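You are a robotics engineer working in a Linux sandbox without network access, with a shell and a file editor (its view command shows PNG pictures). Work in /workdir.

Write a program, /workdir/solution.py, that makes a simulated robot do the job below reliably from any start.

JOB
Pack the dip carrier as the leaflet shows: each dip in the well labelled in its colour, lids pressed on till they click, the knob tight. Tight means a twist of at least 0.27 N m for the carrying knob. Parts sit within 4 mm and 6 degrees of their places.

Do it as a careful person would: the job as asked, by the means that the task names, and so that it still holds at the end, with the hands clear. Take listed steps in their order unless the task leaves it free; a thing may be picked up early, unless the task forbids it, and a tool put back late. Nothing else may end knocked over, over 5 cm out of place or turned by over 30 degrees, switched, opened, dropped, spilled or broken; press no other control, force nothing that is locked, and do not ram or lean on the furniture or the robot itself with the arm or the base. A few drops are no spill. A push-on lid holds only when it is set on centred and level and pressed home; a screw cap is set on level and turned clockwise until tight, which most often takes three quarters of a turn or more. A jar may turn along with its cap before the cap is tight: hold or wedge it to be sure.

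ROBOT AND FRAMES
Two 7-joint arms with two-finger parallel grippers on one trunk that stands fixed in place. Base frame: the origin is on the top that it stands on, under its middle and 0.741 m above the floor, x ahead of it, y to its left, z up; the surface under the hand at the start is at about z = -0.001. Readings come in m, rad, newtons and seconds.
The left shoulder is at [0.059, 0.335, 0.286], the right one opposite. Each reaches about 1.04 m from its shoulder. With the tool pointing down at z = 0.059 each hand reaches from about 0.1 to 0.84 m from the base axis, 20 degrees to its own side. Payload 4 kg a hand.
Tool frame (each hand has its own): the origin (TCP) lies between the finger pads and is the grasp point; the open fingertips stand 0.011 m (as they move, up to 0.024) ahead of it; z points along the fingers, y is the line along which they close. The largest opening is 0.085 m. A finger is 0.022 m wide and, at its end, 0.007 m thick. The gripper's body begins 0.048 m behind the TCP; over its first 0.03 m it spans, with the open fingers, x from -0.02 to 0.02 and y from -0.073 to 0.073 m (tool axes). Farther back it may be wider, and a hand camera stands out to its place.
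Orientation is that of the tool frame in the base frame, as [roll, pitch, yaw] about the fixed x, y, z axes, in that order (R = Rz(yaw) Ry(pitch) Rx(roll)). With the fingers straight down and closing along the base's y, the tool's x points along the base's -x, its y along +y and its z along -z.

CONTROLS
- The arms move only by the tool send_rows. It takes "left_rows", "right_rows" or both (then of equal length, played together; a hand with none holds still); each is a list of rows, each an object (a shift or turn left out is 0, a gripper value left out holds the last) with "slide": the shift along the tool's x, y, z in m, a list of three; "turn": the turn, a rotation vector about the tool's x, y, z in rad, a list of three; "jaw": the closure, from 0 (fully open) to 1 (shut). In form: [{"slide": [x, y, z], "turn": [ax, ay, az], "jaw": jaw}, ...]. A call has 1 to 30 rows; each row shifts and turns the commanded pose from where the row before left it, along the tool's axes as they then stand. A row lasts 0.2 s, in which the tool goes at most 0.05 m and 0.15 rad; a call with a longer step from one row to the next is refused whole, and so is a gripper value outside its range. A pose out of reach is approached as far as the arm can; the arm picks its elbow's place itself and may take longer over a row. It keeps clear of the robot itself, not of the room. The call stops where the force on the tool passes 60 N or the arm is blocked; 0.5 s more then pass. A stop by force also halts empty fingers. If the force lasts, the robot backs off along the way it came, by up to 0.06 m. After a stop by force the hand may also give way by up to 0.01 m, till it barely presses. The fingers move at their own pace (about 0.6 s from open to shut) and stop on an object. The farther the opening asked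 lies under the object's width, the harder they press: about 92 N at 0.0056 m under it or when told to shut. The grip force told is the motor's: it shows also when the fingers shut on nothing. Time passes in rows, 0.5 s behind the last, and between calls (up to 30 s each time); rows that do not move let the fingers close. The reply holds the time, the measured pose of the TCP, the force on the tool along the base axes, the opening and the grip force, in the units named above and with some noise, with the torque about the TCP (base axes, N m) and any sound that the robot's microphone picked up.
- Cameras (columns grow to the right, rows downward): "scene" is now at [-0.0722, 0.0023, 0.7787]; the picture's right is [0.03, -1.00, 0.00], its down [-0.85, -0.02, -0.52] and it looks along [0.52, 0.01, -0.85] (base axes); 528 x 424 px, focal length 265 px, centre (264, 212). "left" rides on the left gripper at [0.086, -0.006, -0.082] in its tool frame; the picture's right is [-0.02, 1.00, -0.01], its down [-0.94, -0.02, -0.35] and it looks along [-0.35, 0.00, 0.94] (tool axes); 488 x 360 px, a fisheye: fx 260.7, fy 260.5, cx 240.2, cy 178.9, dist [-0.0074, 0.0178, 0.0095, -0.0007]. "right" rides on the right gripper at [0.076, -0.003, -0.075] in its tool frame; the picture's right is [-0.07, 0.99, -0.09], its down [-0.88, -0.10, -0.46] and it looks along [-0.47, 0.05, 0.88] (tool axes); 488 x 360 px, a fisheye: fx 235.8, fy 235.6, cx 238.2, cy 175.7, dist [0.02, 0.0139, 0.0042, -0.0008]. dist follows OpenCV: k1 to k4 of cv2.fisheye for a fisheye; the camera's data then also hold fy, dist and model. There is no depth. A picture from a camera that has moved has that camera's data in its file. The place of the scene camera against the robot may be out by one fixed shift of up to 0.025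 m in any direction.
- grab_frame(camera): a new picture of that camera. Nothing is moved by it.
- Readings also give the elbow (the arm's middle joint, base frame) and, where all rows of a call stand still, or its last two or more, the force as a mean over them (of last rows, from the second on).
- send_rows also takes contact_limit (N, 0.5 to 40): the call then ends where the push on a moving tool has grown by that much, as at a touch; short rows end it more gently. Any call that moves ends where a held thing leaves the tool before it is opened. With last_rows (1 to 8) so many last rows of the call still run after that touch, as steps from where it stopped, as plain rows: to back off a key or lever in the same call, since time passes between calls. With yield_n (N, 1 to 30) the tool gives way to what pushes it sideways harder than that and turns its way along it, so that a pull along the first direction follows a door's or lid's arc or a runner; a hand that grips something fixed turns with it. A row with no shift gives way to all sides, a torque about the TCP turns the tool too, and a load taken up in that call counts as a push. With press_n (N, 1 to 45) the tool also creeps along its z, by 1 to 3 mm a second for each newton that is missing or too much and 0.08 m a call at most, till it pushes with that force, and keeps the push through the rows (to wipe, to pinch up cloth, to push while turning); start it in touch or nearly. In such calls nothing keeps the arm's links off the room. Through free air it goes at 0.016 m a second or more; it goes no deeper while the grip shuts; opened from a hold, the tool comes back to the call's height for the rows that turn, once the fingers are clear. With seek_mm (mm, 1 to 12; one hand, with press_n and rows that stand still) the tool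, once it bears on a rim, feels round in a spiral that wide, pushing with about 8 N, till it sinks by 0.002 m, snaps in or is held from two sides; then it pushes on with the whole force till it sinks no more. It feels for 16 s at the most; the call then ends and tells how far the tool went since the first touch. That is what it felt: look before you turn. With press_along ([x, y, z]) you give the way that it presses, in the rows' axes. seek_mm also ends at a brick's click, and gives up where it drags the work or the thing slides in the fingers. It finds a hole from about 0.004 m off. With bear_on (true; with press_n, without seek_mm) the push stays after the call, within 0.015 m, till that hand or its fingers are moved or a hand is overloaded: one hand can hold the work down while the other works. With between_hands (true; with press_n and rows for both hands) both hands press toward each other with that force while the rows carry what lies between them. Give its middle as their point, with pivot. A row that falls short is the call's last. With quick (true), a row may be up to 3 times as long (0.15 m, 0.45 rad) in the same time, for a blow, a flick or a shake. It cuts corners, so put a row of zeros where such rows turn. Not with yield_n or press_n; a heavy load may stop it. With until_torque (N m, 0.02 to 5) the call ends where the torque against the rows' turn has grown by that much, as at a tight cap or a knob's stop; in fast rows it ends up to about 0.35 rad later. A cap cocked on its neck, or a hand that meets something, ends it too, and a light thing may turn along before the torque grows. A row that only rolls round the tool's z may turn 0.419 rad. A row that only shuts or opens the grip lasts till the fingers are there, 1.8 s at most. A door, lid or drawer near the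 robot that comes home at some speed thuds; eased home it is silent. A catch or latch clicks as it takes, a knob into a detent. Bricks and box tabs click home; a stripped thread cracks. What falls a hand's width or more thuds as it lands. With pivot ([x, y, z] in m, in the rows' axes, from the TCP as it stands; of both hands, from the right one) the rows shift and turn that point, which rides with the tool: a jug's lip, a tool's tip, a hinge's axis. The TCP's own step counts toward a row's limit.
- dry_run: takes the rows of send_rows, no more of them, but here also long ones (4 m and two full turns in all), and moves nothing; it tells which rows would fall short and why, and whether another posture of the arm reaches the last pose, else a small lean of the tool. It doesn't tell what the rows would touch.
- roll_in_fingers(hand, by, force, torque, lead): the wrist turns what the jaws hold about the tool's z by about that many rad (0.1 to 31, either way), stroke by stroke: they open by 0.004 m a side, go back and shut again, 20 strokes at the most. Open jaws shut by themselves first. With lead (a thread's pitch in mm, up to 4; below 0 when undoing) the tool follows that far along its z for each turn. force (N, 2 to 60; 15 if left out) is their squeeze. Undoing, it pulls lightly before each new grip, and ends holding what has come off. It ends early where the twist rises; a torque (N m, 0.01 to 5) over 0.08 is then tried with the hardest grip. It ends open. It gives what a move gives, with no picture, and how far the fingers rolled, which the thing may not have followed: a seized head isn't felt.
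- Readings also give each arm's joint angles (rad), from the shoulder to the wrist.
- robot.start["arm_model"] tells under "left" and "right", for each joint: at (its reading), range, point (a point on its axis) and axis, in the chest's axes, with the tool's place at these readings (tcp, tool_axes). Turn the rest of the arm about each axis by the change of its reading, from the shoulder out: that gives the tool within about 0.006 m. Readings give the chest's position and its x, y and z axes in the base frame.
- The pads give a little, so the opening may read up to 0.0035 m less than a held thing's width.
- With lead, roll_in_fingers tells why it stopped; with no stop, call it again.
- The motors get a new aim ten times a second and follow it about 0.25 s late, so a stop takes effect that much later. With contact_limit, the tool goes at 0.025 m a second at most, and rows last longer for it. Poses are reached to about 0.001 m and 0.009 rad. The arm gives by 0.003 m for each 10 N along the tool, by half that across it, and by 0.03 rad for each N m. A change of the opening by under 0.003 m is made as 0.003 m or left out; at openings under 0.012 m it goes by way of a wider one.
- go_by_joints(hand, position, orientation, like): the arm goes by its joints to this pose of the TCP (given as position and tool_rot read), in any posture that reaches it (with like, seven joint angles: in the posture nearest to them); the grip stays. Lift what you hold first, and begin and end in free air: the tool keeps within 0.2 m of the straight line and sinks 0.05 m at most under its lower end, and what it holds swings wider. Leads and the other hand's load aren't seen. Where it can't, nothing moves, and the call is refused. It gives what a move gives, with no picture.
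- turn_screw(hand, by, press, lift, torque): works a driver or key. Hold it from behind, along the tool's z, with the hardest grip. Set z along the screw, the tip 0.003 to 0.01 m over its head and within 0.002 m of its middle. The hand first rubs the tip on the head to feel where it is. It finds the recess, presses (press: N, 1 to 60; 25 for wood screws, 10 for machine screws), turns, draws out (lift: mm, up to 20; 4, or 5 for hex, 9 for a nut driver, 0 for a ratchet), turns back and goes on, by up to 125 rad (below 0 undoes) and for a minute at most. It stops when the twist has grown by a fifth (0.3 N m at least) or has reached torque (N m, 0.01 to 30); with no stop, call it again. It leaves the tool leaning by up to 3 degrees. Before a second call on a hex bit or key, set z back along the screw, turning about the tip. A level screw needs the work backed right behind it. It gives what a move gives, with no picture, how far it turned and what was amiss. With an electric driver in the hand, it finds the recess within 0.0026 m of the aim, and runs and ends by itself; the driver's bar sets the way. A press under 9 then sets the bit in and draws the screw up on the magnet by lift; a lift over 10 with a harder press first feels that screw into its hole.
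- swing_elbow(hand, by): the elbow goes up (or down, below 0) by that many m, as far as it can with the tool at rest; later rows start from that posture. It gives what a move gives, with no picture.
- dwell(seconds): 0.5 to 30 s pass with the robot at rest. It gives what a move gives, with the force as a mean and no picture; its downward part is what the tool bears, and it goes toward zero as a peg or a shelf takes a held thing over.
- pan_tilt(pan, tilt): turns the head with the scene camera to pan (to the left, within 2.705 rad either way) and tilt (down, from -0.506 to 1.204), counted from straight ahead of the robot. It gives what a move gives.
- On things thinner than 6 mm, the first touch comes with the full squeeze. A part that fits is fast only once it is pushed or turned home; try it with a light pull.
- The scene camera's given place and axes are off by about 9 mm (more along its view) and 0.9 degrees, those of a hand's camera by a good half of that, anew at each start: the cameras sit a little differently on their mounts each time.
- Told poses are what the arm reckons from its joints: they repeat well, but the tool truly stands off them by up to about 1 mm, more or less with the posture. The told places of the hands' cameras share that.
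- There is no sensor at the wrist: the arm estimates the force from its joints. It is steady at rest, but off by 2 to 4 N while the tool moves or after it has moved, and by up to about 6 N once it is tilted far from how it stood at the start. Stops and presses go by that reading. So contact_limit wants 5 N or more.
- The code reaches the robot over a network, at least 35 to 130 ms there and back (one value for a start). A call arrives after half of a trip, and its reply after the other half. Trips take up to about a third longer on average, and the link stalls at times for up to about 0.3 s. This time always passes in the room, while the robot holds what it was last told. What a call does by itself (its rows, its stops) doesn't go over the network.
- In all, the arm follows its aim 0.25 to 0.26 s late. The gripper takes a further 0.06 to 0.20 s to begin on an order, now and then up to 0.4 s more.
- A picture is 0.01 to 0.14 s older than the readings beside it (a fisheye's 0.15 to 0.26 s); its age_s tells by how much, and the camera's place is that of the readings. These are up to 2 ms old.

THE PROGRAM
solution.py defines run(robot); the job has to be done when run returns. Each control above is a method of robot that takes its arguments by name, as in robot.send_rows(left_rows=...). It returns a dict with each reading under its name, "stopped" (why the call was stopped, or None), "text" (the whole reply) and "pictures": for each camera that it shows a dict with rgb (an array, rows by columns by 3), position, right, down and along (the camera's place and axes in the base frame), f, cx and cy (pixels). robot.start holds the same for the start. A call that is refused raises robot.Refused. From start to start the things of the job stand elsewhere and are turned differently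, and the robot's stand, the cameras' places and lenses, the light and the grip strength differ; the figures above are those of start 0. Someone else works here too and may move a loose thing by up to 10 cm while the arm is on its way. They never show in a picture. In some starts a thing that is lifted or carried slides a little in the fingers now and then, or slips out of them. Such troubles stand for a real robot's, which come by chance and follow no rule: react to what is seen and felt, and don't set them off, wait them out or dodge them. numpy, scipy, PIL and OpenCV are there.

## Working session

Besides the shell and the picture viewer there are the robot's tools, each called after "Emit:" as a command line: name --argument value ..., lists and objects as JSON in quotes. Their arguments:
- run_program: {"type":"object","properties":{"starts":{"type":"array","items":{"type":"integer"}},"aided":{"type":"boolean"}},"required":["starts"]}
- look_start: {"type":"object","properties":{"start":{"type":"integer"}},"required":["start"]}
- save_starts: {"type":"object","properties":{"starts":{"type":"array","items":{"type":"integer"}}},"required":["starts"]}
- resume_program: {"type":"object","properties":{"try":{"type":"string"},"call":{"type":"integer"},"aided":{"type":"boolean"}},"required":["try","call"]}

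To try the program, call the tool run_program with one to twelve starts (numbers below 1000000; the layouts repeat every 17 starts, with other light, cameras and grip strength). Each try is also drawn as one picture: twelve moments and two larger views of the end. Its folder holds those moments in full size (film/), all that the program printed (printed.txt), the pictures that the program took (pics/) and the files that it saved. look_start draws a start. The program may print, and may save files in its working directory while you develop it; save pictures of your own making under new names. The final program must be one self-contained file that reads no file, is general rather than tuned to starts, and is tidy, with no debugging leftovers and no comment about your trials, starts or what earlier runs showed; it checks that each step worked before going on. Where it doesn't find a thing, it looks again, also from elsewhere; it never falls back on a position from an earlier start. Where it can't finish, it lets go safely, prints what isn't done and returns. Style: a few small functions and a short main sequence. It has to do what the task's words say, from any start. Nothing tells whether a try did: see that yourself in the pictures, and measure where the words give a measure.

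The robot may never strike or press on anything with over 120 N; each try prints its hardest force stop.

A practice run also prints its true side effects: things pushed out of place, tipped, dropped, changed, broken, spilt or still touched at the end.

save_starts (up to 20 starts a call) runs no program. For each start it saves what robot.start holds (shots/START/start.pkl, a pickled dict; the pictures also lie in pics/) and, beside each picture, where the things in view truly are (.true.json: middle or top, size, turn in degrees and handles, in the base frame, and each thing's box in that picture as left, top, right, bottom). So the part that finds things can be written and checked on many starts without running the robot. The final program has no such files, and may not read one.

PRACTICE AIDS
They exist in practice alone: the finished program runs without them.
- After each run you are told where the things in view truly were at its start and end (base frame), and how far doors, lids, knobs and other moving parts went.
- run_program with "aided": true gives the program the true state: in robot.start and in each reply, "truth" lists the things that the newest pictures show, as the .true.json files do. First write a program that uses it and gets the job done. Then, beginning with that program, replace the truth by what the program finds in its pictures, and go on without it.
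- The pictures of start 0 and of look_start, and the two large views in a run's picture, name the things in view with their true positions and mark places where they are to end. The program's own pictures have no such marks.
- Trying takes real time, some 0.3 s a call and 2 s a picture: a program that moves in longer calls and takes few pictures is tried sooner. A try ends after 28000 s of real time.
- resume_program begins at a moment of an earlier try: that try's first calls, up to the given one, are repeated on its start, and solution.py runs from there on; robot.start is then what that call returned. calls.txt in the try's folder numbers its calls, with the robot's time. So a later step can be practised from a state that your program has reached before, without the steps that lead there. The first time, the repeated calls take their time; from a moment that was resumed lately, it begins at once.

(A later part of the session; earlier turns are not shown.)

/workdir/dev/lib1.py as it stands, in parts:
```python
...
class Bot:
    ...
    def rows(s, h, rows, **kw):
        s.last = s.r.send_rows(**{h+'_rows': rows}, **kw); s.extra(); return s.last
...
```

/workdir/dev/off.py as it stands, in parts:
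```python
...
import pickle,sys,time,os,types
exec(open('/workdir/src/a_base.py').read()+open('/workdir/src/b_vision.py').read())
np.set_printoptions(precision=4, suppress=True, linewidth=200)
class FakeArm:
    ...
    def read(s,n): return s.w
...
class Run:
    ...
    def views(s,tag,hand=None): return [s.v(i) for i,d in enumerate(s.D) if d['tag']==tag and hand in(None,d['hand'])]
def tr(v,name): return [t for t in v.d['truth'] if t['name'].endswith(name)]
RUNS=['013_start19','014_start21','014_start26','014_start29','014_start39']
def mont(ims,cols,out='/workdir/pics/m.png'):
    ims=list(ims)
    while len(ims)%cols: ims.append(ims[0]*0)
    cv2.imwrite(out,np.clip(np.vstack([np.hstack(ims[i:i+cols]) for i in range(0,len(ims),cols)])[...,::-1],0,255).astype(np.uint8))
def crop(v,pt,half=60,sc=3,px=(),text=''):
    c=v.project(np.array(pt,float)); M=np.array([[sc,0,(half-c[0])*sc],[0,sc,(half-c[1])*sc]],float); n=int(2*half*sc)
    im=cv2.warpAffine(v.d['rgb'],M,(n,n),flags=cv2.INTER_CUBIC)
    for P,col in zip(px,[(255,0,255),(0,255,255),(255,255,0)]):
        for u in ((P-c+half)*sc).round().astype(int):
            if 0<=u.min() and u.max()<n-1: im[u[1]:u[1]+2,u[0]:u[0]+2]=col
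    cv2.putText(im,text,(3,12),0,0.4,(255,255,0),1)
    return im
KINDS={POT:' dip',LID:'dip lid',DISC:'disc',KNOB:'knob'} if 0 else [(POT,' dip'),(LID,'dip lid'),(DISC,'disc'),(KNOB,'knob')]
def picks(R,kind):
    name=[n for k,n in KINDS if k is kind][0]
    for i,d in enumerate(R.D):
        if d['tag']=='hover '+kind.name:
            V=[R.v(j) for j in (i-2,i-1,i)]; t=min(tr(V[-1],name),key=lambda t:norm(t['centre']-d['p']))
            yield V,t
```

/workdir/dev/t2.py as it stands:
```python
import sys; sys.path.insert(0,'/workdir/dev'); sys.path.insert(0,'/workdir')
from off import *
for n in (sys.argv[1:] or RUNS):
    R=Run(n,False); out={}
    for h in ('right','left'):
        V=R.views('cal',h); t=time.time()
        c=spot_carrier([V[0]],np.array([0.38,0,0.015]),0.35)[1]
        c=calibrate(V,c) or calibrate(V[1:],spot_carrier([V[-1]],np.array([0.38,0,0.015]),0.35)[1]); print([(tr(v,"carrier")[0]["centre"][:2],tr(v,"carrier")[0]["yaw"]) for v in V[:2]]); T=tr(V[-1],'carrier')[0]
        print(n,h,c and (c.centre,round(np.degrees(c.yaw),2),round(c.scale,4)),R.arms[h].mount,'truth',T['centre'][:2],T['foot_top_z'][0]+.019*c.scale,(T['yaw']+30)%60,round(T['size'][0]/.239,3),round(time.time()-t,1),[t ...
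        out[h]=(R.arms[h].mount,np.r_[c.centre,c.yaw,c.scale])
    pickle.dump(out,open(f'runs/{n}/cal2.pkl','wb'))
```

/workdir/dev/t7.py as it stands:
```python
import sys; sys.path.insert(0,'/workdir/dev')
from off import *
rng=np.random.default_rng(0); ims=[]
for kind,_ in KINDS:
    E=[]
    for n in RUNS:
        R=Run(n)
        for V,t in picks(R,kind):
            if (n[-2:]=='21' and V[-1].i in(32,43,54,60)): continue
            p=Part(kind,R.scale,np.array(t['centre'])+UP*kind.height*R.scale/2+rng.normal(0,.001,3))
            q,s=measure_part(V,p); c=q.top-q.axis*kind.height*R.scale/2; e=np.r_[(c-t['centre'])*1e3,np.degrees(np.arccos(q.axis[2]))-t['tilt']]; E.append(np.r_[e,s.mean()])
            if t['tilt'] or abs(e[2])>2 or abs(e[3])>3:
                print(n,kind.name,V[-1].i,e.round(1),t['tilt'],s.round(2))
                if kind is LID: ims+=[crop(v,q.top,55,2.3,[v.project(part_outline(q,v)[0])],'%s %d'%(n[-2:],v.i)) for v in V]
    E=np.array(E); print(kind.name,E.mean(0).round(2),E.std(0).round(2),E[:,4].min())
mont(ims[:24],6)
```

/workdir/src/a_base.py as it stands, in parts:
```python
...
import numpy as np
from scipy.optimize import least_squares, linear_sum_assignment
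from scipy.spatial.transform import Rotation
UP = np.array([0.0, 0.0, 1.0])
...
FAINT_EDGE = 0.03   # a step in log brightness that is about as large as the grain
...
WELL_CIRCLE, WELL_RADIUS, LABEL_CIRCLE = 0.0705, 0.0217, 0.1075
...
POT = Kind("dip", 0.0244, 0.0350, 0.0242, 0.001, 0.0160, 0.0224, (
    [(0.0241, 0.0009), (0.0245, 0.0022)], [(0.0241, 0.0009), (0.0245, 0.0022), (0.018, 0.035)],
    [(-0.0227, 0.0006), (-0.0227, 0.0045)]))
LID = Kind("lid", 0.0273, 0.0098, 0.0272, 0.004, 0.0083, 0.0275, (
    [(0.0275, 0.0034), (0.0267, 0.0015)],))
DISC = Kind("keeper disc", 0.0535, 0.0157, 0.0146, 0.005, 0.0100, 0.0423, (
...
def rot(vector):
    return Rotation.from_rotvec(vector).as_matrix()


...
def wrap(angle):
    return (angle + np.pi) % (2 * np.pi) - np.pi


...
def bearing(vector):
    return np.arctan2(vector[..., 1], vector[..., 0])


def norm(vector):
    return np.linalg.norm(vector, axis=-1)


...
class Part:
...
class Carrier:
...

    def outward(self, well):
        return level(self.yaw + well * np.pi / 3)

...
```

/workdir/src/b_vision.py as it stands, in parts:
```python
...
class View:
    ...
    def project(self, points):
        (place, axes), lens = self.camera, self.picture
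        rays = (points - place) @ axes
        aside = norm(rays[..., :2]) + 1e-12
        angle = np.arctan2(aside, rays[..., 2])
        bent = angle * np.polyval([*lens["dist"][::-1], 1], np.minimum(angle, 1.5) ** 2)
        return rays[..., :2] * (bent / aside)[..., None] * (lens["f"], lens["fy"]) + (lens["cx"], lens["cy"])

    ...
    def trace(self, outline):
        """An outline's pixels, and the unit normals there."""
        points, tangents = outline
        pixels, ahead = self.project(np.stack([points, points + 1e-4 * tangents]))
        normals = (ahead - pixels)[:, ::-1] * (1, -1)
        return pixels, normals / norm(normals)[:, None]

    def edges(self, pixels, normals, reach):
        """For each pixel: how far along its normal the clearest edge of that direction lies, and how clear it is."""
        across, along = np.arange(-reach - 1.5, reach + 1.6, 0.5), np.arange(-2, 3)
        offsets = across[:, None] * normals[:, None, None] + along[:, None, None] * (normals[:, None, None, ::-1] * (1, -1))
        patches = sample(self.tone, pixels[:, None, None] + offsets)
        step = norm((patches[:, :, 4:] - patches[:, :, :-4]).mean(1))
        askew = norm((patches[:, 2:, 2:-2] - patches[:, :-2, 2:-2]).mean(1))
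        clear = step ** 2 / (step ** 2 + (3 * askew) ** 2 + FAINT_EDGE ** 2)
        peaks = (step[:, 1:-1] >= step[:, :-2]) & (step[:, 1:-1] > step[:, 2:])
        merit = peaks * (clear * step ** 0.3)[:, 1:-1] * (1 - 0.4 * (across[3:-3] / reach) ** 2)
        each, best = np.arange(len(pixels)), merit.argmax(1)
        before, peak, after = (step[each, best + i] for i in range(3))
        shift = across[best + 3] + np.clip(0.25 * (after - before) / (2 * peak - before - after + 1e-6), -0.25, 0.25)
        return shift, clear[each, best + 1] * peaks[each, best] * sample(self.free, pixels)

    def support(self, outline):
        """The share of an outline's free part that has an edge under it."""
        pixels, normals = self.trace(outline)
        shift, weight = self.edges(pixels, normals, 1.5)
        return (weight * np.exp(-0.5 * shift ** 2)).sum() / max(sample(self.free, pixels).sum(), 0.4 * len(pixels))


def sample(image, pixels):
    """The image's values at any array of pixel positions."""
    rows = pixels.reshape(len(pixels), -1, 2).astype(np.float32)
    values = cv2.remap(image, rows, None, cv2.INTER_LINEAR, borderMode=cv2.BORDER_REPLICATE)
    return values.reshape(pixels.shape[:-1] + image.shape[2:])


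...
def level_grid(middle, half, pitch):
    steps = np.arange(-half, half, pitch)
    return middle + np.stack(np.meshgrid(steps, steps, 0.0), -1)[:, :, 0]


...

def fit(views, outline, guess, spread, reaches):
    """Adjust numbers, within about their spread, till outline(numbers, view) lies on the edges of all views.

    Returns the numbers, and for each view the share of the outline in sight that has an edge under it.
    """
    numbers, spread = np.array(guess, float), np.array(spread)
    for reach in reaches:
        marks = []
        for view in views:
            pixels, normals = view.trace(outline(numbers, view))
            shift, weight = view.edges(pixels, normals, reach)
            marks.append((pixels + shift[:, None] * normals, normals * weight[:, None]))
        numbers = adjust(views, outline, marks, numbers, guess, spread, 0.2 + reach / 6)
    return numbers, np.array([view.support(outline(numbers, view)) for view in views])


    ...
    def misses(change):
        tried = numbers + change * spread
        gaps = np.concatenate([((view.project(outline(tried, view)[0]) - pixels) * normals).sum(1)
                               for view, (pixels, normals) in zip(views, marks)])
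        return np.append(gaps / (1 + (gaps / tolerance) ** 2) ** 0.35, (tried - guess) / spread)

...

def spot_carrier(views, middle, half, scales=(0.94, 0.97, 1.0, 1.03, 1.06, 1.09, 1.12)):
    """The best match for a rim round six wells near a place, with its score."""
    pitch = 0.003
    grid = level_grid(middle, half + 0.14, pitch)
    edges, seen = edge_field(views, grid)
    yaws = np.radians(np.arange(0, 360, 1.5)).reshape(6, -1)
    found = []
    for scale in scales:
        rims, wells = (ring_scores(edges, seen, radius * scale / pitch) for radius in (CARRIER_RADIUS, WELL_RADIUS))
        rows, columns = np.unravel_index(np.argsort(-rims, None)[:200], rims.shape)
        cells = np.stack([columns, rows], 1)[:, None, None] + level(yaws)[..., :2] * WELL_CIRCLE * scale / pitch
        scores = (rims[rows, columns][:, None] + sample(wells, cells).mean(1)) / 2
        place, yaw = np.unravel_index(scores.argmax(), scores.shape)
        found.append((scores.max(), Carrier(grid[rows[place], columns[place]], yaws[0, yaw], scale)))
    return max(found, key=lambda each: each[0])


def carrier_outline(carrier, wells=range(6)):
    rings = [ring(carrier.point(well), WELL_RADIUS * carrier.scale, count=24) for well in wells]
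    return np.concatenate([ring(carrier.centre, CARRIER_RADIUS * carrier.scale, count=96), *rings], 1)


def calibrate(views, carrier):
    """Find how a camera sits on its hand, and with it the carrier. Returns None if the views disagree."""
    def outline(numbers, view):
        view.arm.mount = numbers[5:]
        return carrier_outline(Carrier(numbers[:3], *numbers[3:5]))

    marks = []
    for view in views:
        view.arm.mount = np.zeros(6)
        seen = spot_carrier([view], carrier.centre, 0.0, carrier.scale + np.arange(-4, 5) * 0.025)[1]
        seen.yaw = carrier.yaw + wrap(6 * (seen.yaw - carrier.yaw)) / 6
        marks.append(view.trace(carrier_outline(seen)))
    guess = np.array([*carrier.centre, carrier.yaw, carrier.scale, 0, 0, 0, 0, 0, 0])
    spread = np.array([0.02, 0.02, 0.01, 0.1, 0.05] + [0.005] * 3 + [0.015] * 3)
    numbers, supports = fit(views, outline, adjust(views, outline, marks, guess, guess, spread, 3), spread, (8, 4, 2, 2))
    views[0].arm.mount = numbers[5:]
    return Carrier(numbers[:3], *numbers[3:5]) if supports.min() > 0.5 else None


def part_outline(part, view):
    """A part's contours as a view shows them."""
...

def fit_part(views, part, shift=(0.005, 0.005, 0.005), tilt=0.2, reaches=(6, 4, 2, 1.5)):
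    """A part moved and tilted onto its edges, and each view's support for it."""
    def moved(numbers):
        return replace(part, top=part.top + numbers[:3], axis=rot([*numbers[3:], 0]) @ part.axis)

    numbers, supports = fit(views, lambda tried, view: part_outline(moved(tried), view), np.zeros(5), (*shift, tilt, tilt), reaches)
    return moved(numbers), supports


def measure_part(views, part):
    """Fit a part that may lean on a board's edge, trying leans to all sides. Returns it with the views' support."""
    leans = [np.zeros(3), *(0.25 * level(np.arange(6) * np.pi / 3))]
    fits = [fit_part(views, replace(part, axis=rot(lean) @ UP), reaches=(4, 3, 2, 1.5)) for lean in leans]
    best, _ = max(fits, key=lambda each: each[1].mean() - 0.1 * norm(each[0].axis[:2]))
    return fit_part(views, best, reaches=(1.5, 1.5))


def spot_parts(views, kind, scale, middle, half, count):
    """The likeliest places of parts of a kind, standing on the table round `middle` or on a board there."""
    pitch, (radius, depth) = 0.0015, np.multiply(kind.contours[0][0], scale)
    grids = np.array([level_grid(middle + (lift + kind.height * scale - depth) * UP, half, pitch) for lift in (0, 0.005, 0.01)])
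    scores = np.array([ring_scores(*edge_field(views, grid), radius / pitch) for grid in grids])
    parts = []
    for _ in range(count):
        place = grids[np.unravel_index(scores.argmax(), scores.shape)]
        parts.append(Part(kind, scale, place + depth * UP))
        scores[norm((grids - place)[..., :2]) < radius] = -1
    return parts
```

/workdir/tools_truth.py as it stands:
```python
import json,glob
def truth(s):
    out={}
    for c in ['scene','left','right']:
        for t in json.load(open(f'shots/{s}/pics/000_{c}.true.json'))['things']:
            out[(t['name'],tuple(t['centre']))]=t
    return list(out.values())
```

View /workdir/pics/m.png

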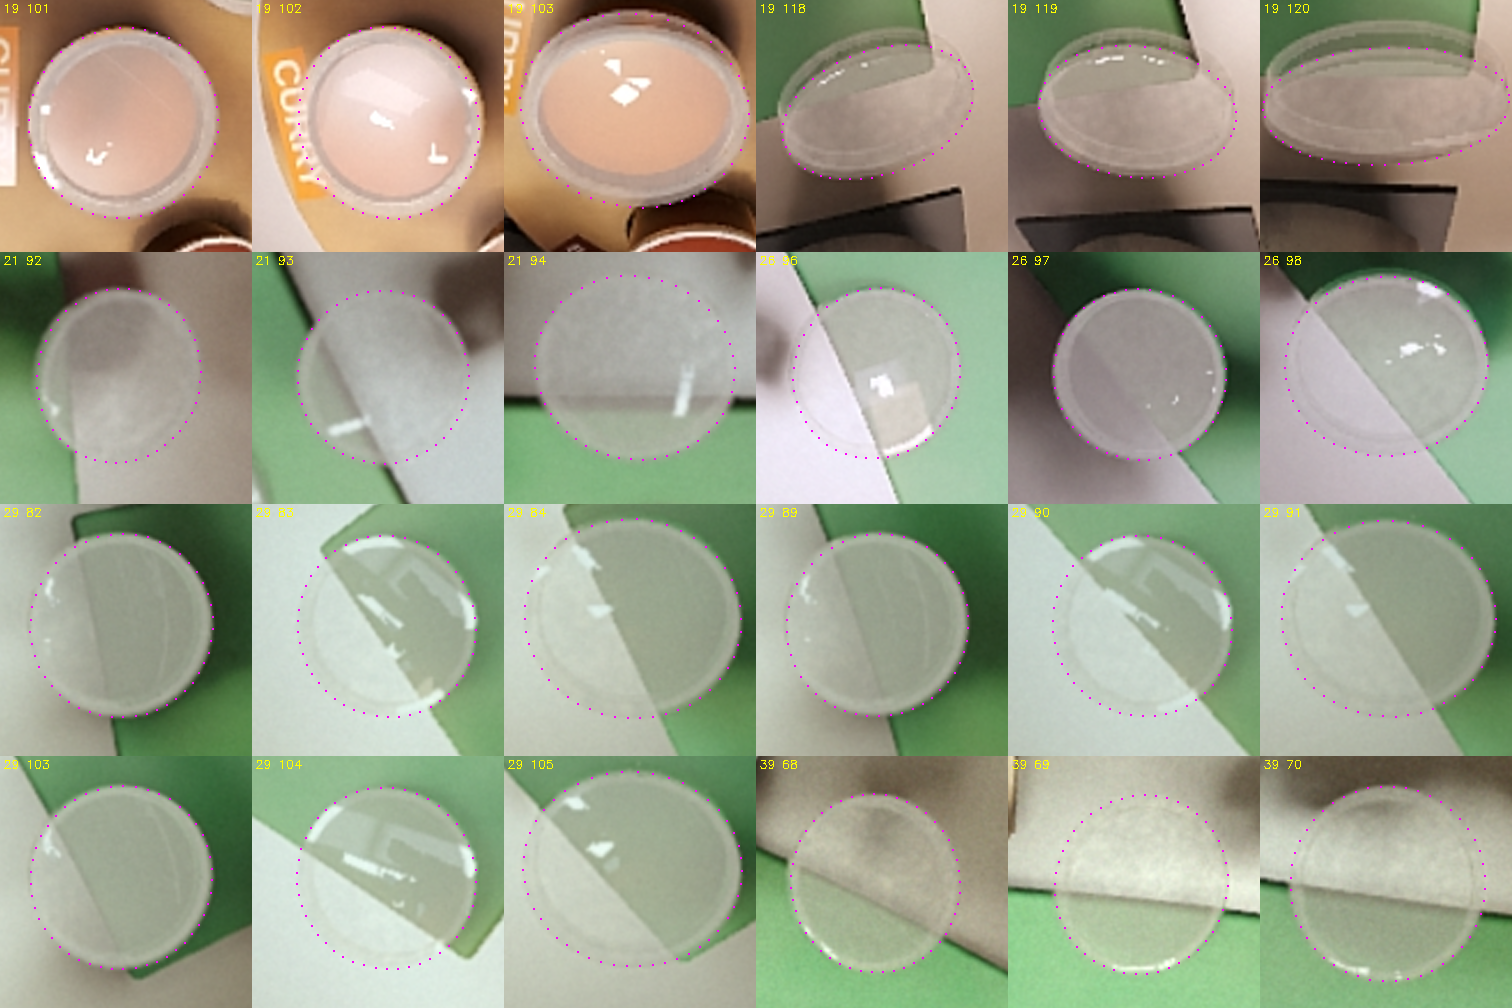

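```bash
cd /workdir && python3 - <<'E'
p=open('/workdir/src/b_vision.py').read()
a=p.index('    def edges(self'); b=p.index('def sample(image')
p=p[:a]+'''    def edges(self, pixels, normals, reach):
        """At each half pixel along each normal: how clear an edge of that direction is there, and its exact offset."""
        across, along = np.arange(-reach - 1.5, reach + 1.6, 0.5), np.arange(-3, 4)
        offsets = across[:, None] * normals[:, None, None] + along[:, None, None] * (normals[:, None, None, ::-1] * (1, -1))
        patches = sample(self.tone, pixels[:, None, None] + offsets)
        steps = norm((patches[:, :, 4:] - patches[:, :, :-4]).mean(1))
        askew = norm((patches[:, 2:, 3:-3] - patches[:, :-2, 3:-3]).mean(1))
        before, step, after = steps[:, :-2], steps[:, 1:-1], steps[:, 2:]
        clear = step ** 2 / (step ** 2 + (3 * askew) ** 2 + FAINT_EDGE * step + 1e-9) * (step >= before) * (step > after)
        exact = across[3:-3] + 0.25 * (after - before) / np.maximum(2 * step - before - after, 1e-6)
        return clear * sample(self.free, pixels[:, None] + offsets[:, 3, 3:-3]), exact

    def support(self, outline):
        """The share of an outline's free part that has an edge under it."""
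        pixels, normals = self.trace(outline)
        clear, offsets = self.edges(pixels, normals, 2)
        found = (clear * np.exp(-offsets ** 2)).max(1)
        return found.sum() / max(sample(self.free, pixels).sum(), 0.4 * len(pixels))


'''+p[b:]
a=p.index('def fit(views'); b=p.index('def spot_carrier')
p=p[:a]+'''def fit(views, outline, guess, spread, reach):
    """Adjust numbers, within about their spread, till outline(numbers, view) lies on edges within `reach` pixels.

    Returns the numbers and each view's support for them.
    """
    numbers, spread = np.array(guess, float), np.array(spread)
    scattered = np.random.default_rng(0).normal(size=(150, len(numbers))) * np.linspace(0, 1.2, 150)[:, None]
    for tries, blurs in ((scattered, (2.5, 1.5, 1.0, 0.7)), (0.3 * scattered[::3], (1.0, 0.7)), (scattered[:1], (0.7,))):
        evidence = []
        for view in views:
            pixels, normals = view.trace(outline(numbers, view))
            moved = np.array([view.project(outline(numbers + nudge, view)[0]) for nudge in np.diag(0.01 * spread)])
            evidence.append((100 * ((moved - pixels) * normals).sum(2).T, *view.edges(pixels, normals, reach)))
        numbers = numbers + spread * settle(tries, (guess - numbers) / spread, blurs, *map(np.concatenate, zip(*evidence)))
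    return numbers, np.array([view.support(outline(numbers, view)) for view in views])


def settle(tries, home, blurs, slopes, clear, offsets):
    """Let many trial changes be drawn to the edges near them, and weakly toward home. Returns the best of them."""
    count, size = slopes.shape
    squares = (slopes[:, :, None] * slopes[:, None]).reshape(count, -1)
    for blur in blurs:
        near, pull = (gaussian_filter1d(each, 2 * blur, mode="constant") * 5 * blur for each in (clear, clear * offsets))
        for _ in range(4):
            cells = np.arange(count), np.clip(np.rint(2 * tries @ slopes.T).astype(int) + near.shape[1] // 2, 0, near.shape[1] - 1)
            trust = 1 / (near[cells] + 0.5) / (2 * blur) ** 2
            stiffness = ((trust * near[cells]) @ squares).reshape(-1, size, size) + np.eye(size)
            tries = np.linalg.solve(stiffness, ((trust * pull[cells]) @ slopes + home)[..., None])[..., 0]
    return tries[np.argmax(near[cells].sum(1) - 0.5 * norm(tries - home) ** 2)]


'''+p[b:]
a=p.index('    marks = []\n    for view in views:\n        view.arm.mount'); b=p.index('    views[0].arm.mount = numbers')
p=p[:a]+'''    def misses(numbers):
        gaps = [view.project(outline(numbers, view)[0]) - pixels for view, pixels in zip(views, spotted)]
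        return np.append(np.array(gaps)[:, ::12], (numbers - guess) / spread)

    spotted = []
    for view in views:
        seen = spot_carrier([view], carrier.centre, 0.02, carrier.scale + np.arange(-4, 5) * 0.025)[1]
        spotted.append(view.project(carrier_outline(seen.aligned(carrier.yaw))[0]))
    guess = np.array([*carrier.centre, carrier.yaw, carrier.scale, 0, 0, 0, 0, 0, 0])
    spread = np.array([0.02, 0.02, 0.01, 0.1, 0.05] + [0.005] * 3 + [0.015] * 3)
    rough = least_squares(misses, guess, x_scale=spread, loss="soft_l1").x
    numbers, supports = fit(views, outline, rough, [0.001] * 3 + [0.01] * 2 + [0.001] * 3 + [0.004] * 3, 8)
'''+p[b:]
p=p.replace("tilt=0.2, reaches=(6, 4, 2, 1.5))","tilt=0.2, reach=12)").replace("tilt, tilt), reaches)","tilt, tilt), reach)").replace("shift=(0.005, 0.005, 0.005)","shift=(0.003, 0.003, 0.003)")
a=p.index('def measure_part'); b=p.index('def spot_parts')
p=p[:a]+p[b:]
open('/workdir/src/b_vision.py','w').write(p)
p=open('/workdir/src/a_base.py').read()
p=p.replace("from scipy.optimize","from scipy.ndimage import gaussian_filter1d\nfrom scipy.optimize")
p=p.replace("    [(0.0275, 0.0034), (0.0267, 0.0015)],))","    [(0.0275, 0.0034), (0.0267, 0.0015)], [(0.0267, 0.0015), (0.0275, 0.0034), (0.0273, 0.0095)]))")
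p=p.replace('''    def outward(self, well):''','''    def aligned(self, yaw):
        """The same carrier with its wells counted from the one nearest to this bearing."""
        return replace(self, yaw=yaw + wrap(6 * (self.yaw - yaw)) / 6)

    def outward(self, well):''')
open('/workdir/src/a_base.py','w').write(p)
E
sed -i 's/measure_part/fit_part/' dev/t7.py; python3 dev/t2.py | grep start | cut -c1-175; time python3 dev/t7.py
```

```text
013_start19 right (array([0.1945, 0.0148, 0.0181]), np.float64(8.9), np.float64(1.0917)) [-0.0045 -0.0021 -0.0037  0.0057  0.0052  0.0002] truth [0.195, 0.014] 0.0177423229106
013_start19 left (array([0.1945, 0.0131, 0.0174]), np.float64(8.63), np.float64(1.0903)) [-0.0015  0.0036 -0.0008 -0.0014 -0.0059  0.0024] truth [0.195, 0.014] 0.0177154501046
014_start21 right (array([0.3843, 0.0321, 0.011 ]), np.float64(13.41), np.float64(1.0425)) [ 0.0026  0.003  -0.0048 -0.0003  0.0023  0.0032] truth [0.384, 0.032] 0.01080678129
014_start21 left (array([0.3839, 0.0323, 0.012 ]), np.float64(13.38), np.float64(1.0416)) [-0.0032 -0.003   0.0014 -0.0064  0.0006  0.0084] truth [0.384, 0.032] 0.010789891819
014_start26 right (array([ 0.3983, -0.0906,  0.0191]), np.float64(35.96), np.float64(1.0596)) [-0.0042  0.0054 -0.0021 -0.003   0.0041  0.0057] truth [0.398, -0.091] 0.0191327
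014_start26 left (array([ 0.3984, -0.0907,  0.0184]), np.float64(35.95), np.float64(1.0606)) [ 0.0023 -0.0001  0.0003 -0.0002 -0.001   0.001 ] truth [0.398, -0.091] 0.01915153
014_start29 right (array([0.3933, 0.2284, 0.0188]), np.float64(25.63), np.float64(1.0451)) [-0.0016  0.0046 -0.0026 -0.0036  0.0094 -0.0062] truth [0.394, 0.228] 0.01785598646
014_start29 left (array([0.3941, 0.2278, 0.0179]), np.float64(25.6), np.float64(1.0444)) [ 0.0029  0.0025  0.0007  0.0029 -0.009  -0.0022] truth [0.394, 0.228] 0.0178442081002
014_start39 right (array([0.4155, 0.0195, 0.0129]), np.float64(1.13), np.float64(1.0884)) [-0.0011  0.0047 -0.0006 -0.0065  0.0041  0.0041] truth [0.415, 0.02] 0.0126802761487
014_start39 left (array([0.4154, 0.0197, 0.0137]), np.float64(1.09), np.float64(1.0886)) [-0.0015  0.0037 -0.0082 -0.0069 -0.004   0.0046] truth [0.415, 0.02] 0.01268277926436
014_start21 dip 28 [-0.4  0.1  2.3  0.5] 0 [0.55 0.68 0.62]
014_start21 dip 73 [ 0.1 -0.3  1.2 -4.2] 19 [0.55 0.52 0.41]
014_start39 dip 28 [0.3 0.3 3.1 1. ] 0 [0.67 0.73 0.56]
014_start39 dip 42 [ 1.  -0.2  3.   0.8] 0 [0.66 0.63 0.54]
014_start39 dip 56 [0.8 0.4 2.2 1.1] 18 [0.67 0.59 0.56]
dip [ 0.37 -0.06  0.73  0.47  0.62] [0.47 0.47 1.08 0.93 0.04] 0.49317911583364377
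013_start19 lid 95 [-1.7  0.1 -0.6  6. ] 0 [0.71 0.71 0.57]
013_start19 lid 120 [ 1.   0.1  0.8 -1.6] 13 [0.6  0.62 0.6 ]
014_start21 lid 94 [ 0.3  0.6 -0.3 -0. ] 12 [0.46 0.47 0.45]
014_start26 lid 84 [-0.1  0.6  0.7  3.4] 0 [0.57 0.78 0.49]
014_start26 lid 98 [0.6 0.6 0.5 4. ] 0 [0.53 0.78 0.56]
014_start29 lid 84 [-0.6  0.8  3.   1. ] 0 [0.67 0.51 0.52]
014_start29 lid 91 [0.1 0.6 2.7 1.1] 0 [0.63 0.5  0.48]
014_start29 lid 105 [-0.1  0.6  2.9  0.4] 0 [0.66 0.5  0.48]
014_start39 lid 70 [ 0.4 -0.3  0.6 -0.4] 15 [0.64 0.43 0.56]
014_start39 lid 91 [ 0.1  0.3  0.4 -3.1] 15 [0.49 0.32 0.41]
014_start39 lid 105 [ 0.  -0.1 -3.4 -6.6] 10 [0.38 0.36 0.31]
lid [0.05 0.19 0.53 1.24 0.61] [0.45 0.42 1.19 2.07 0.09] 0.3502149570217415
keeper disc [ 0.04 -0.14  0.06  0.26  0.74] [0.34 0.43 0.68 0.06 0.04] 0.6659757783976533
knob [-0.11  0.31  0.06  0.76  0.69] [0.12 0.45 0.76 0.17 0.03] 0.6552171494462188
real	0m4.335s
user	0m8.107s
sys	0m0.274s
```

```bash
cd /workdir && python3 - <<'E'
import sys; sys.path.insert(0,'/workdir/dev'); sys.path.insert(0,'.')
from off import *
from tools_truth import truth
print(sorted({(t['size'][2]) for s in range(51) for t in truth(s) if 'board' in t['name']}), sorted((t['tilt']) for s in range(51) for t in truth(s) if t['tilt']))
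ims=[]
for n,i,kind in (('014_start39',105,LID),('014_start39',91,LID),('014_start39',28,POT),('014_start21',73,POT)):
    R=Run(n)
    for V,t in picks(R,kind):
        if V[-1].i!=i: continue
        p=Part(kind,R.scale,np.array(t['centre'])+UP*kind.height*R.scale/2); q,s=fit_part(V,p)
        for v in V:
            r,s1=fit_part([v],q,tilt=0.01); print(n,v.i,((r.top-p.top)*1e3).round(1),s1,v.d['age_s'])
        ims+=[crop(v,q.top,50,2.5,[v.project(part_outline(q,v)[0])[::2]],'%s %d'%(n[-2:],v.i)) for v in V]
mont(ims,6)
E
```

```text
[0.009, 0.01, 0.011] [1, 10, 10, 10, 12, 12, 12, 12, 12, 12, 13, 13, 13, 13, 13, 13, 14, 14, 14, 14, 15, 15, 15, 15, 15, 15, 15, 15, 15, 15, 15, 15, 16, 16, 16, 16, 16, 16, 17, 17, 17, 17, 17, 17, 18, 18, 18, 18, 18, 18, 18, 19, 19, 19, 19, 19, 19]
014_start39 103 [-0.  -0.5 -1.7] [0.4059] 0.164
014_start39 104 [ 0.2 -0.4 -3.4] [0.3734] 0.178
014_start39 105 [-2.2  0.8 -3. ] [0.3061] 0.155
014_start39 89 [-0.7  0.1 -0.4] [0.5041] 0.182
014_start39 90 [-1.4  1.  -0.5] [0.3283] 0.16
014_start39 91 [-1.1  0.5 -0.2] [0.4021] 0.169
014_start39 26 [0.1 1.  4.3] [0.7095] 0.242
014_start39 27 [0.4 0.3 3.8] [0.7523] 0.224
014_start39 28 [0.3 0.8 3.1] [0.5599] 0.237
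014_start21 71 [-4.6  4.7 -6.2] [0.4889] 0.177
014_start21 72 [-4.4  3.6 -4.9] [0.5212] 0.17
014_start21 73 [-2.4  0.7 -0. ] [0.406] 0.185
```

View /workdir/pics/m.png

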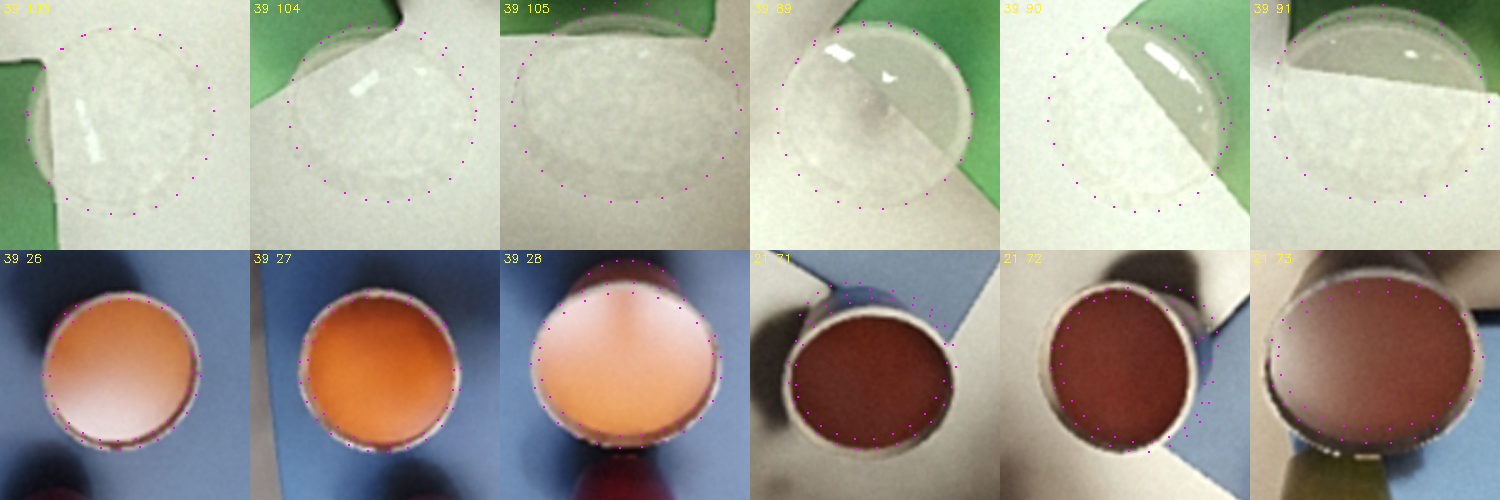

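```bash
cd /workdir && cat > dev/t8.py <<'E'
import sys; sys.path.insert(0,'/workdir/dev')
from off import *
import off
F=[(0.0275, 0.0034), (0.0267, 0.0015)]; S=F+[(0.0273,0.0095)]
data=[(R,V,t) for R in map(Run,RUNS) for V,t in picks(R,LID) if not(R.name[-2:]=='19' and V[-1].i==103) and not(R.name[-2:]=='21' and V[-1].i==131)]
for name,C in dict(F=(F,),FS=(F,S),FI=(F,[(0.0243,0.004)]),FSI=(F,S,[(0.0243,0.004)]),FSI2=(F,S,[(0.024,0.003)]),FSI3=(F,S,[(0.0247,0.004)]),FBI=(F,[(0.0273,0.0095)],[(0.0243,0.004)]),FSII=(F,S,[(0.0243,0.004)],[(0.0247,0.0095)])).items():
    kind=replace(LID,contours=C); rng=np.random.default_rng(0); E=[]
    for R,V,t in data:
        p=Part(kind,R.scale,np.array(t['centre'])+UP*kind.height*R.scale/2+rng.normal(0,.001,3))
        q,s=fit_part(V,p); c=q.top-q.axis*kind.height*R.scale/2; E.append(np.r_[(c-t['centre'])*1e3,np.degrees(np.arccos(q.axis[2]))-t['tilt'],s.mean(),t['tilt']])
    E=np.array(E); T=E[:,5]>0; print(name,E.mean(0).round(2),E.std(0).round(2),E[:,4].min().round(2),'maxflat',E[~T,3].max().round(1),E[T,2].round(1),E[T,3].round(1))
A=[]
for R,V,t in data:
    if t['tilt']: continue
    q,s=fit_part(V,Part(replace(LID,contours=(F,)),R.scale,np.array(t['centre'])+UP*LID.height*R.scale/2),tilt=1e-4)
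    x,s=fit(V,lambda x,v:part_outline(replace(q,kind=replace(LID,contours=([x],))),v),[.0243,.004],[.001,.002],5); A.append(np.r_[x*1e3,s.mean()])
print(np.array(A).round(1).T)
E
python3 dev/t8.py
```

```text
F [0.14 0.21 0.43 0.65 0.66 2.03] [0.37 0.44 1.2  2.65 0.11 4.78] 0.39 maxflat 4.0 [ 0.6 -0.2  0.6 -0.4 -3.1] [ -1.6  -0.1  -1.2 -10.4  -6.7]
FS [0.08 0.24 0.61 1.19 0.61 2.03] [0.37 0.43 1.06 1.5  0.09 4.78] 0.36 maxflat 4.0 [ 0.7 -0.3  0.6  0.5 -0.9] [-1.6 -0.  -0.5 -3.2 -2. ]
FI [0.19 0.21 0.87 0.8  0.53 2.03] [0.34 0.45 0.9  2.21 0.1  4.78] 0.27 maxflat 3.0 [ 0.6  0.2  0.8 -0.8  2.5] [-1.5 -0.1 -3.1 -9.7  1.5]
FSI [0.16 0.22 0.7  0.87 0.54 2.03] [0.35 0.44 0.92 2.12 0.09 4.78] 0.31 maxflat 3.4 [ 0.8 -0.1  0.7 -1.2 -0.2] [-1.6  0.2 -2.  -8.8 -1.3]
FSI2 [0.16 0.19 0.62 1.07 0.51 2.03] [0.48 0.44 0.94 2.58 0.08 4.78] 0.29 maxflat 5.9 [ 0.8 -0.2  0.7 -1.  -0.1] [-1.6  0.1 -3.4 -9.9 -0.9]
FSI3 [0.05 0.22 0.6  0.89 0.55 2.03] [0.36 0.42 0.9  1.5  0.1  4.78] 0.31 maxflat 3.0 [ 0.8 -0.2  0.6 -0.3 -0.5] [-1.6  0.6 -1.5 -5.4 -1.2]
FBI [0.16 0.18 0.94 0.62 0.46 2.03] [0.37 0.48 1.07 3.47 0.08 4.78] 0.28 maxflat 5.9 [-0.7 -1.   3.2  1.9  3.8] [  0.8  -1.5 -12.  -10.2  -5.4]
FSII [0.12 0.22 0.73 0.95 0.47 2.03] [0.33 0.44 0.82 1.05 0.06 4.78] 0.31 maxflat 2.7 [ 0.7 -0.1  0.9  0.7 -0.1] [-1.6  0.6 -0.  -1.8 -1.1]
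[[24.7 24.6 24.7 24.6 24.7 24.5 27.5 27.6 27.6 24.4 24.5 24.6 24.7 24.7 24.8 24.7 24.5 24.7 24.5 24.6 24.5 24.5 24.6 24.5 24.6 24.7 24.6]
 [ 4.8  4.   4.9  4.8  3.   3.7  3.1  3.2  3.2  2.9  3.   3.3  3.3  3.3  3.1  4.3  4.2  4.5  3.6  3.5  4.6  4.5  3.1  4.4  3.4  3.6  3.3]
 [ 0.5  0.6  0.5  0.5  0.6  0.6  0.7  0.8  0.8  0.4  0.3  0.6  0.6  0.5  0.5  0.4  0.4  0.4  0.6  0.6  0.4  0.4  0.4  0.4  0.6  0.6  0.6]]
```

```bash
cd /workdir && python3 - <<'E'
p=open('/workdir/src/a_base.py').read()
p=p.replace("(0.0275, 0.0034), (0.0273, 0.0095)]))","(0.0275, 0.0034), (0.0273, 0.0095)],\n    [(0.0246, 0.004)], [(0.0247, 0.0095)]))")
open('/workdir/src/a_base.py','w').write(p)
p=open('/workdir/src/b_vision.py').read()
a=p.index('def fit_part'); b=p.index('def spot_parts')
p=p[:a]+'''def fit_part(views, part, spread=(0.003, 0.003, 0.003, 0.2, 0.2), axes=np.eye(3), reach=12):
    """A part shifted along three axes and tilted about the first two onto its edges, and each view's support for its rim."""
    def moved(numbers):
        return replace(part, top=part.top + axes @ numbers[:3], axis=rot(axes[:, :2] @ numbers[3:]) @ part.axis)

    found = moved(fit(views, lambda numbers, view: part_outline(moved(numbers), view), np.zeros(5), spread, reach))
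    return found, np.array([view.support(part_outline(found, view)[:, :48]) for view in views])


def fit_carrier(views, carrier, wells):
    """A carrier slid and turned onto the edges of its rim and its empty wells, and each view's support for them."""
    def moved(numbers):
        return Carrier(carrier.centre + numbers[:3], carrier.yaw + numbers[3], carrier.scale)

    spread = 0.004, 0.004, 0.0005, 0.04
    found = moved(fit(views, lambda numbers, _: carrier_outline(moved(numbers), wells), np.zeros(4), spread, 20))
    return found, np.array([view.support(carrier_outline(found, wells)) for view in views])


'''+p[b:]
p=p.replace('''within `reach` pixels.

    Returns the numbers and each view's support for them.
    """''','''within `reach` pixels."""''').replace("    return numbers, np.array([view.support(outline(numbers, view)) for view in views])\n","    return numbers\n")
p=p.replace("    numbers, supports = fit(views, outline, rough","    numbers = fit(views, outline, rough").replace("""    views[0].arm.mount = numbers[5:]
    return Carrier(numbers[:3], *numbers[3:5]) if supports.min() > 0.5 else None""","""    agreed = min(view.support(outline(numbers, view)) for view in views) > 0.45
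    return Carrier(numbers[:3], *numbers[3:5]) if agreed else None""")
open('/workdir/src/b_vision.py','w').write(p)
E
cat > dev/t9.py <<'E'
import sys; sys.path.insert(0,'/workdir/dev')
from off import *
rng=np.random.default_rng(0); ims=[]
for tag in ('lifted ','over '):
  for kind,name in KINDS:
    E=[]
    for R in map(Run,RUNS):
        for v in R.views(tag+kind.name):
            p,A=v.d['p'],v.d['R']; T=tr(v,name); t=min(T,key=lambda t:norm(t['centre']-p))
            if norm(t['centre']-p)>0.035 or t['tilt']>30: continue
            top=np.array(t['centre'])+UP*kind.height*R.scale/2
            g=Part(kind,R.scale,top+A@(rng.normal(size=3)*[.002,.0003,.0015]))
            q,s=fit_part([v],g,(.003,.0007,.002,.02,.1),A,20); c=q.top-q.axis*kind.height*R.scale/2
            e=np.r_[A.T@(c-t['centre'])*1e3,np.degrees(np.arccos(q.axis[2]))-t['tilt'],s]; E.append(e)
            if abs(e[:3]).max()>2.2 or abs(e[3])>4:
                print('   ',R.name,v.i,e.round(2),t['tilt']); ims.append(crop(v,q.top,70,1.8,[v.project(part_outline(q,v)[0])[::2]],'%s %d'%(R.name[-2:],v.i)))
    E=np.array(E); print(tag,kind.name,len(E),E.mean(0).round(2),E.std(0).round(2),E[:,4].min())
mont(ims[:18],6)
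E
python3 dev/t9.py
```

```text
    013_start19 29 [-4.45  0.97  4.25  2.41  0.79] 0
    014_start21 67 [-0.29  0.49 -0.04  4.78  0.41] 0
    014_start21 74 [ -3.98  -0.06   0.57 -18.66   0.3 ] 19
    014_start29 29 [-3.35  0.38  4.03  4.19  0.66] 0
    014_start29 43 [-3.07 -0.06  4.44  3.92  0.63] 0
    014_start29 64 [-3.75  0.01  4.48  3.65  0.61] 0
    014_start39 43 [-5.37  0.37  3.01  1.42  0.78] 0
    014_start39 57 [ 0.48 -0.02 -0.69 -4.75  0.39] 18
lifted  dip 27 [-1.06  0.12  0.85  0.62  0.61] [1.68 0.3  1.69 4.18 0.12] 0.30094723889872743
    013_start19 121 [ -4.87  -0.02   0.45 -10.05   0.21] 13
    014_start21 95 [-0.07  0.35  0.25 -4.29  0.43] 13
    014_start29 99 [ 0.85 -0.1  -2.85  0.31  0.45] 0
    014_start39 92 [  1.36   0.67   1.23 -10.53   0.43] 15
    014_start39 99 [ 1.28  0.53 -2.82  0.6   0.49] 0
lifted  lid 33 [ 0.33  0.13 -0.29  0.51  0.53] [1.08 0.35 1.06 3.19 0.12] 0.21495835075448472
lifted  keeper disc 5 [-0.24 -0.09 -0.11  0.38  0.77] [0.46 0.32 0.8  0.1  0.04] 0.7129746110319459
lifted  knob 5 [-0.55  0.02  0.71  0.74  0.84] [0.3  0.38 0.63 0.11 0.03] 0.8031625346632176
    014_start29 44 [-1.81  0.3   2.48  2.31  0.58] 0
over  dip 27 [-0.49  0.11  0.22  0.67  0.57] [0.69 0.47 1.05 1.04 0.1 ] 0.3766938859717626
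    013_start19 105 [-2.9  -0.02  3.13  0.76  0.29] 0
    014_start21 133 [-2.48  0.07  3.07  1.48  0.2 ] 0
    014_start29 100 [ 0.9  -0.27 -2.31  0.19  0.52] 0
over  lid 32 [ 0.19 -0.06 -0.18  1.31  0.45] [1.07 0.3  1.21 1.18 0.1 ] 0.20389371682338722
over  keeper disc 5 [ 0.04  0.24 -0.43  0.49  0.75] [0.26 0.42 0.63 0.25 0.03] 0.7044024782110117
over  knob 5 [-0.43 -0.09  0.55  0.67  0.86] [0.29 0.31 0.32 0.21 0.03] 0.8244735582023276
```

View /workdir/pics/m.png

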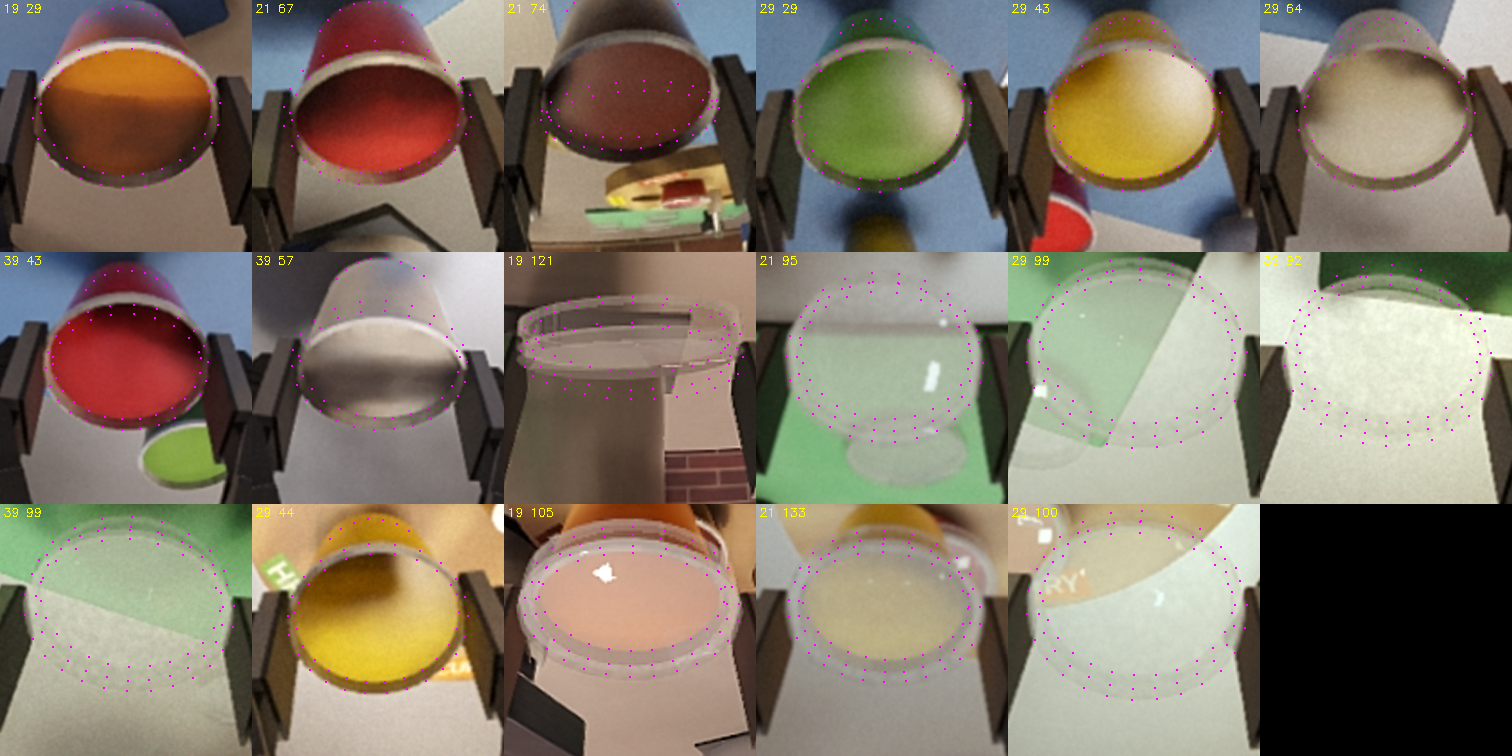

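```bash
cd /workdir && cat dev/e8.py; tail -32 runs/012_start1/printed.txt | cut -c1-200; cat >> src/b_vision.py <<'E'
def colour_at(views, points):
    """The hue angle, saturation and log brightness of a patch, from the views in which it glares least."""
    colours = []
    for view in views:
        pixels = view.project(points)
        if sample(view.free, pixels).min() > 0:
            patch = sample(view.rgb, pixels) + 1
            colours.append(np.median(patch[np.argsort(patch.min(1) / patch.max(1))[:len(patch) // 2]], 0))
    return np.array(colours)


E
cat > dev/t10.py <<'E'
import sys; sys.path.insert(0,'/workdir/dev')
from off import *
N='chili mustard herb curry barbecue garlic'.split(); rows=[]
for R in map(Run,RUNS):
    V=R.views('cal','left'); x=R.cal['left'][1]; c=Carrier(x[:3],x[3],x[4]).aligned(np.radians(tr(V[0],'carrier')[0]['yaw']+30)); S=R.views('survey','left')
    blk=[]
    for k in range(6):
        o=c.outward(k); u,w=np.meshgrid(np.linspace(-.03,.03,60),np.linspace(-.011,.011,22))
        P=c.centre+c.scale*((LABEL_CIRCLE+w[...,None])*o+u[...,None]*np.cross(UP,o))
        t=[t for v in S for t in tr(v,N[k]+' dip')][0]; Q=level_grid(np.array(t['centre'])+0.014*UP,0.0164,.0015)
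        blk.append(np.hstack([sample(v.rgb,v.project(P)) for v in V]+[sample(v.rgb,v.project(Q)) for v in S]))
    rows.append(np.vstack(blk))
mont([cv2.resize(r,None,fx=1.5,fy=1.5) for r in rows],2)
E
python3 dev/t10.py
```

```text
def run(robot):
    b = Bot(robot); h='right'; q=np.array([0.4128,0.1158,0.0656])
    def tr():
        v=b.grab(h,'s'); print(near(v,'carrying knob',q),near(v,'dip carrier',q),near(v,'keeper disc',q)[3])
    p0,R0=b.aim[h]
    for stroke in range(12):
        b.rows(h,[dict(turn=[0,0,0.15],slide=[0,0,0.00003])]*30,until_torque=0.22); b.state(h,'turn %d %.2f el %.2f'%(stroke,b.last[h+'_tool_rot'][2],b.last[h+'_elbow'][2]))
        done=b.last['stopped']
        b.rows(h,[dict(jaw=J(0.05))]); b.rows(h,[dict(turn=[0,0,-0.375 if not done else -0.1])]*12); b.rows(h,[dict(jaw=J(0.031)),{},{}])
        if done: break
    tr()
    b.rows(h,[dict(jaw=1),{},{},{},{}]); b.state(h,'grip')
    b.rows(h,[{}]*15,press_n=25); b.state(h,'press')
    for i in range(20):
        b.rows(h,[dict(turn=[0,0,0.05]),{},{},{},{}]); print('%.3f'%(b.last[h+'_tool_rot'][2]),b.last[h+'_ft_torque'][2],b.last[h+'_force'])
        if i%5==4: tr()
    b.save()
turn 6 -1.18 el 0.55 p [0.4132, 0.1157, 0.1018] F [0.1, 1.9, -0.6] T [-0.3, 0.18, -0.05] w 0.0352 g 28.3
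turn 7 -1.17 el 0.55 p [0.4126, 0.1162, 0.1006] F [-0.8, -0.5, -1.8] T [-0.03, 0.03, -0.09] w 0.0355 g 28.5
turn 8 -1.17 el 0.54 p [0.4126, 0.1155, 0.1004] F [-2.1, -0.8, -0.5] T [-0.24, 0.2, -0.05] w 0.0352 g 28.3
  [475.1] ['stopped in row 4 (right hand): the torque grew by the amount asked; the commanded pose is now the measured one']
turn 9 3.00 el 0.42 p [0.4132, 0.1155, 0.1009] F [0.0, 0.0, -0.8] T [-0.08, -0.01, -0.13] w 0.0355 g 28.7
('carrying knob', [0.413, 0.116, 0.071], 0, 17.0, [0.052, 0.09]) ('dip carrier', [0.413, 0.116, 0.029], 0, -114.0, [-0.007, 0.066]) 143.0
grip p [0.4129, 0.116, 0.1011] F [-0.7, 0.1, -0.3] T [0.18, 0.15, -0.08] w 0.0355 g 67.8
press p [0.413, 0.1162, 0.1011] F [-4.3, -7.1, 24.1] T [-0.09, 0.16, -0.03] w 0.0355 g 68.4
-2.119 0.46 [-3.8, -6.8, 25.7]
-2.174 0.54 [-4.6, -6.0, 25.1]
-2.223 -0.03 [-2.7, -7.2, 23.7]
-2.271 0.44 [-5.1, -5.0, 22.5]
-2.320 0.76 [-2.7, -2.7, 22.1]
('carrying knob', [0.413, 0.116, 0.071], 0, 4.0, [0.052, 0.09]) ('dip carrier', [0.413, 0.116, 0.029], 0, -115.0, [-0.007, 0.066]) 143.0
-2.368 0.83 [-2.2, -3.3, 21.6]
-2.414 0.74 [-2.9, -2.6, 22.6]
-2.462 0.17 [-1.2, -6.6, 22.9]
-2.508 0.56 [-2.5, -6.3, 23.8]
-2.553 0.73 [-1.4, -5.7, 24.8]
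('carrying knob', [0.413, 0.117, 0.071], 0, -7.0, [0.052, 0.09]) ('dip carrier', [0.413, 0.117, 0.029], 0, -115.0, [-0.007, 0.066]) 143.0
-2.599 1.09 [-2.4, -4.5, 23.9]
-2.653 1.18 [-2.0, -4.5, 23.2]
-2.705 0.27 [0.4, -3.5, 23.5]
-2.753 0.45 [-0.5, -2.3, 22.0]
-2.809 0.96 [0.6, 1.6, 18.8]
('carrying knob', [0.413, 0.118, 0.071], 0, -17.0, [0.052, 0.09]) ('dip carrier', [0.413, 0.118, 0.029], 0, -117.0, [-0.007, 0.066]) 141.0
-2.854 0.25 [1.4, 0.6, 22.2]
-2.908 1.24 [-1.2, -2.1, 19.6]
-2.944 1.27 [0.5, 0.8, 19.6]
-3.016 0.89 [-0.1, -3.7, 20.0]
-3.063 1.11 [-1.0, 0.9, 16.4]
('carrying knob', [0.414, 0.118, 0.071], 0, -29.0, [0.052, 0.09]) ('dip carrier', [0.414, 0.118, 0.029], 0, -125.0, [-0.007, 0.066]) 132.0
```

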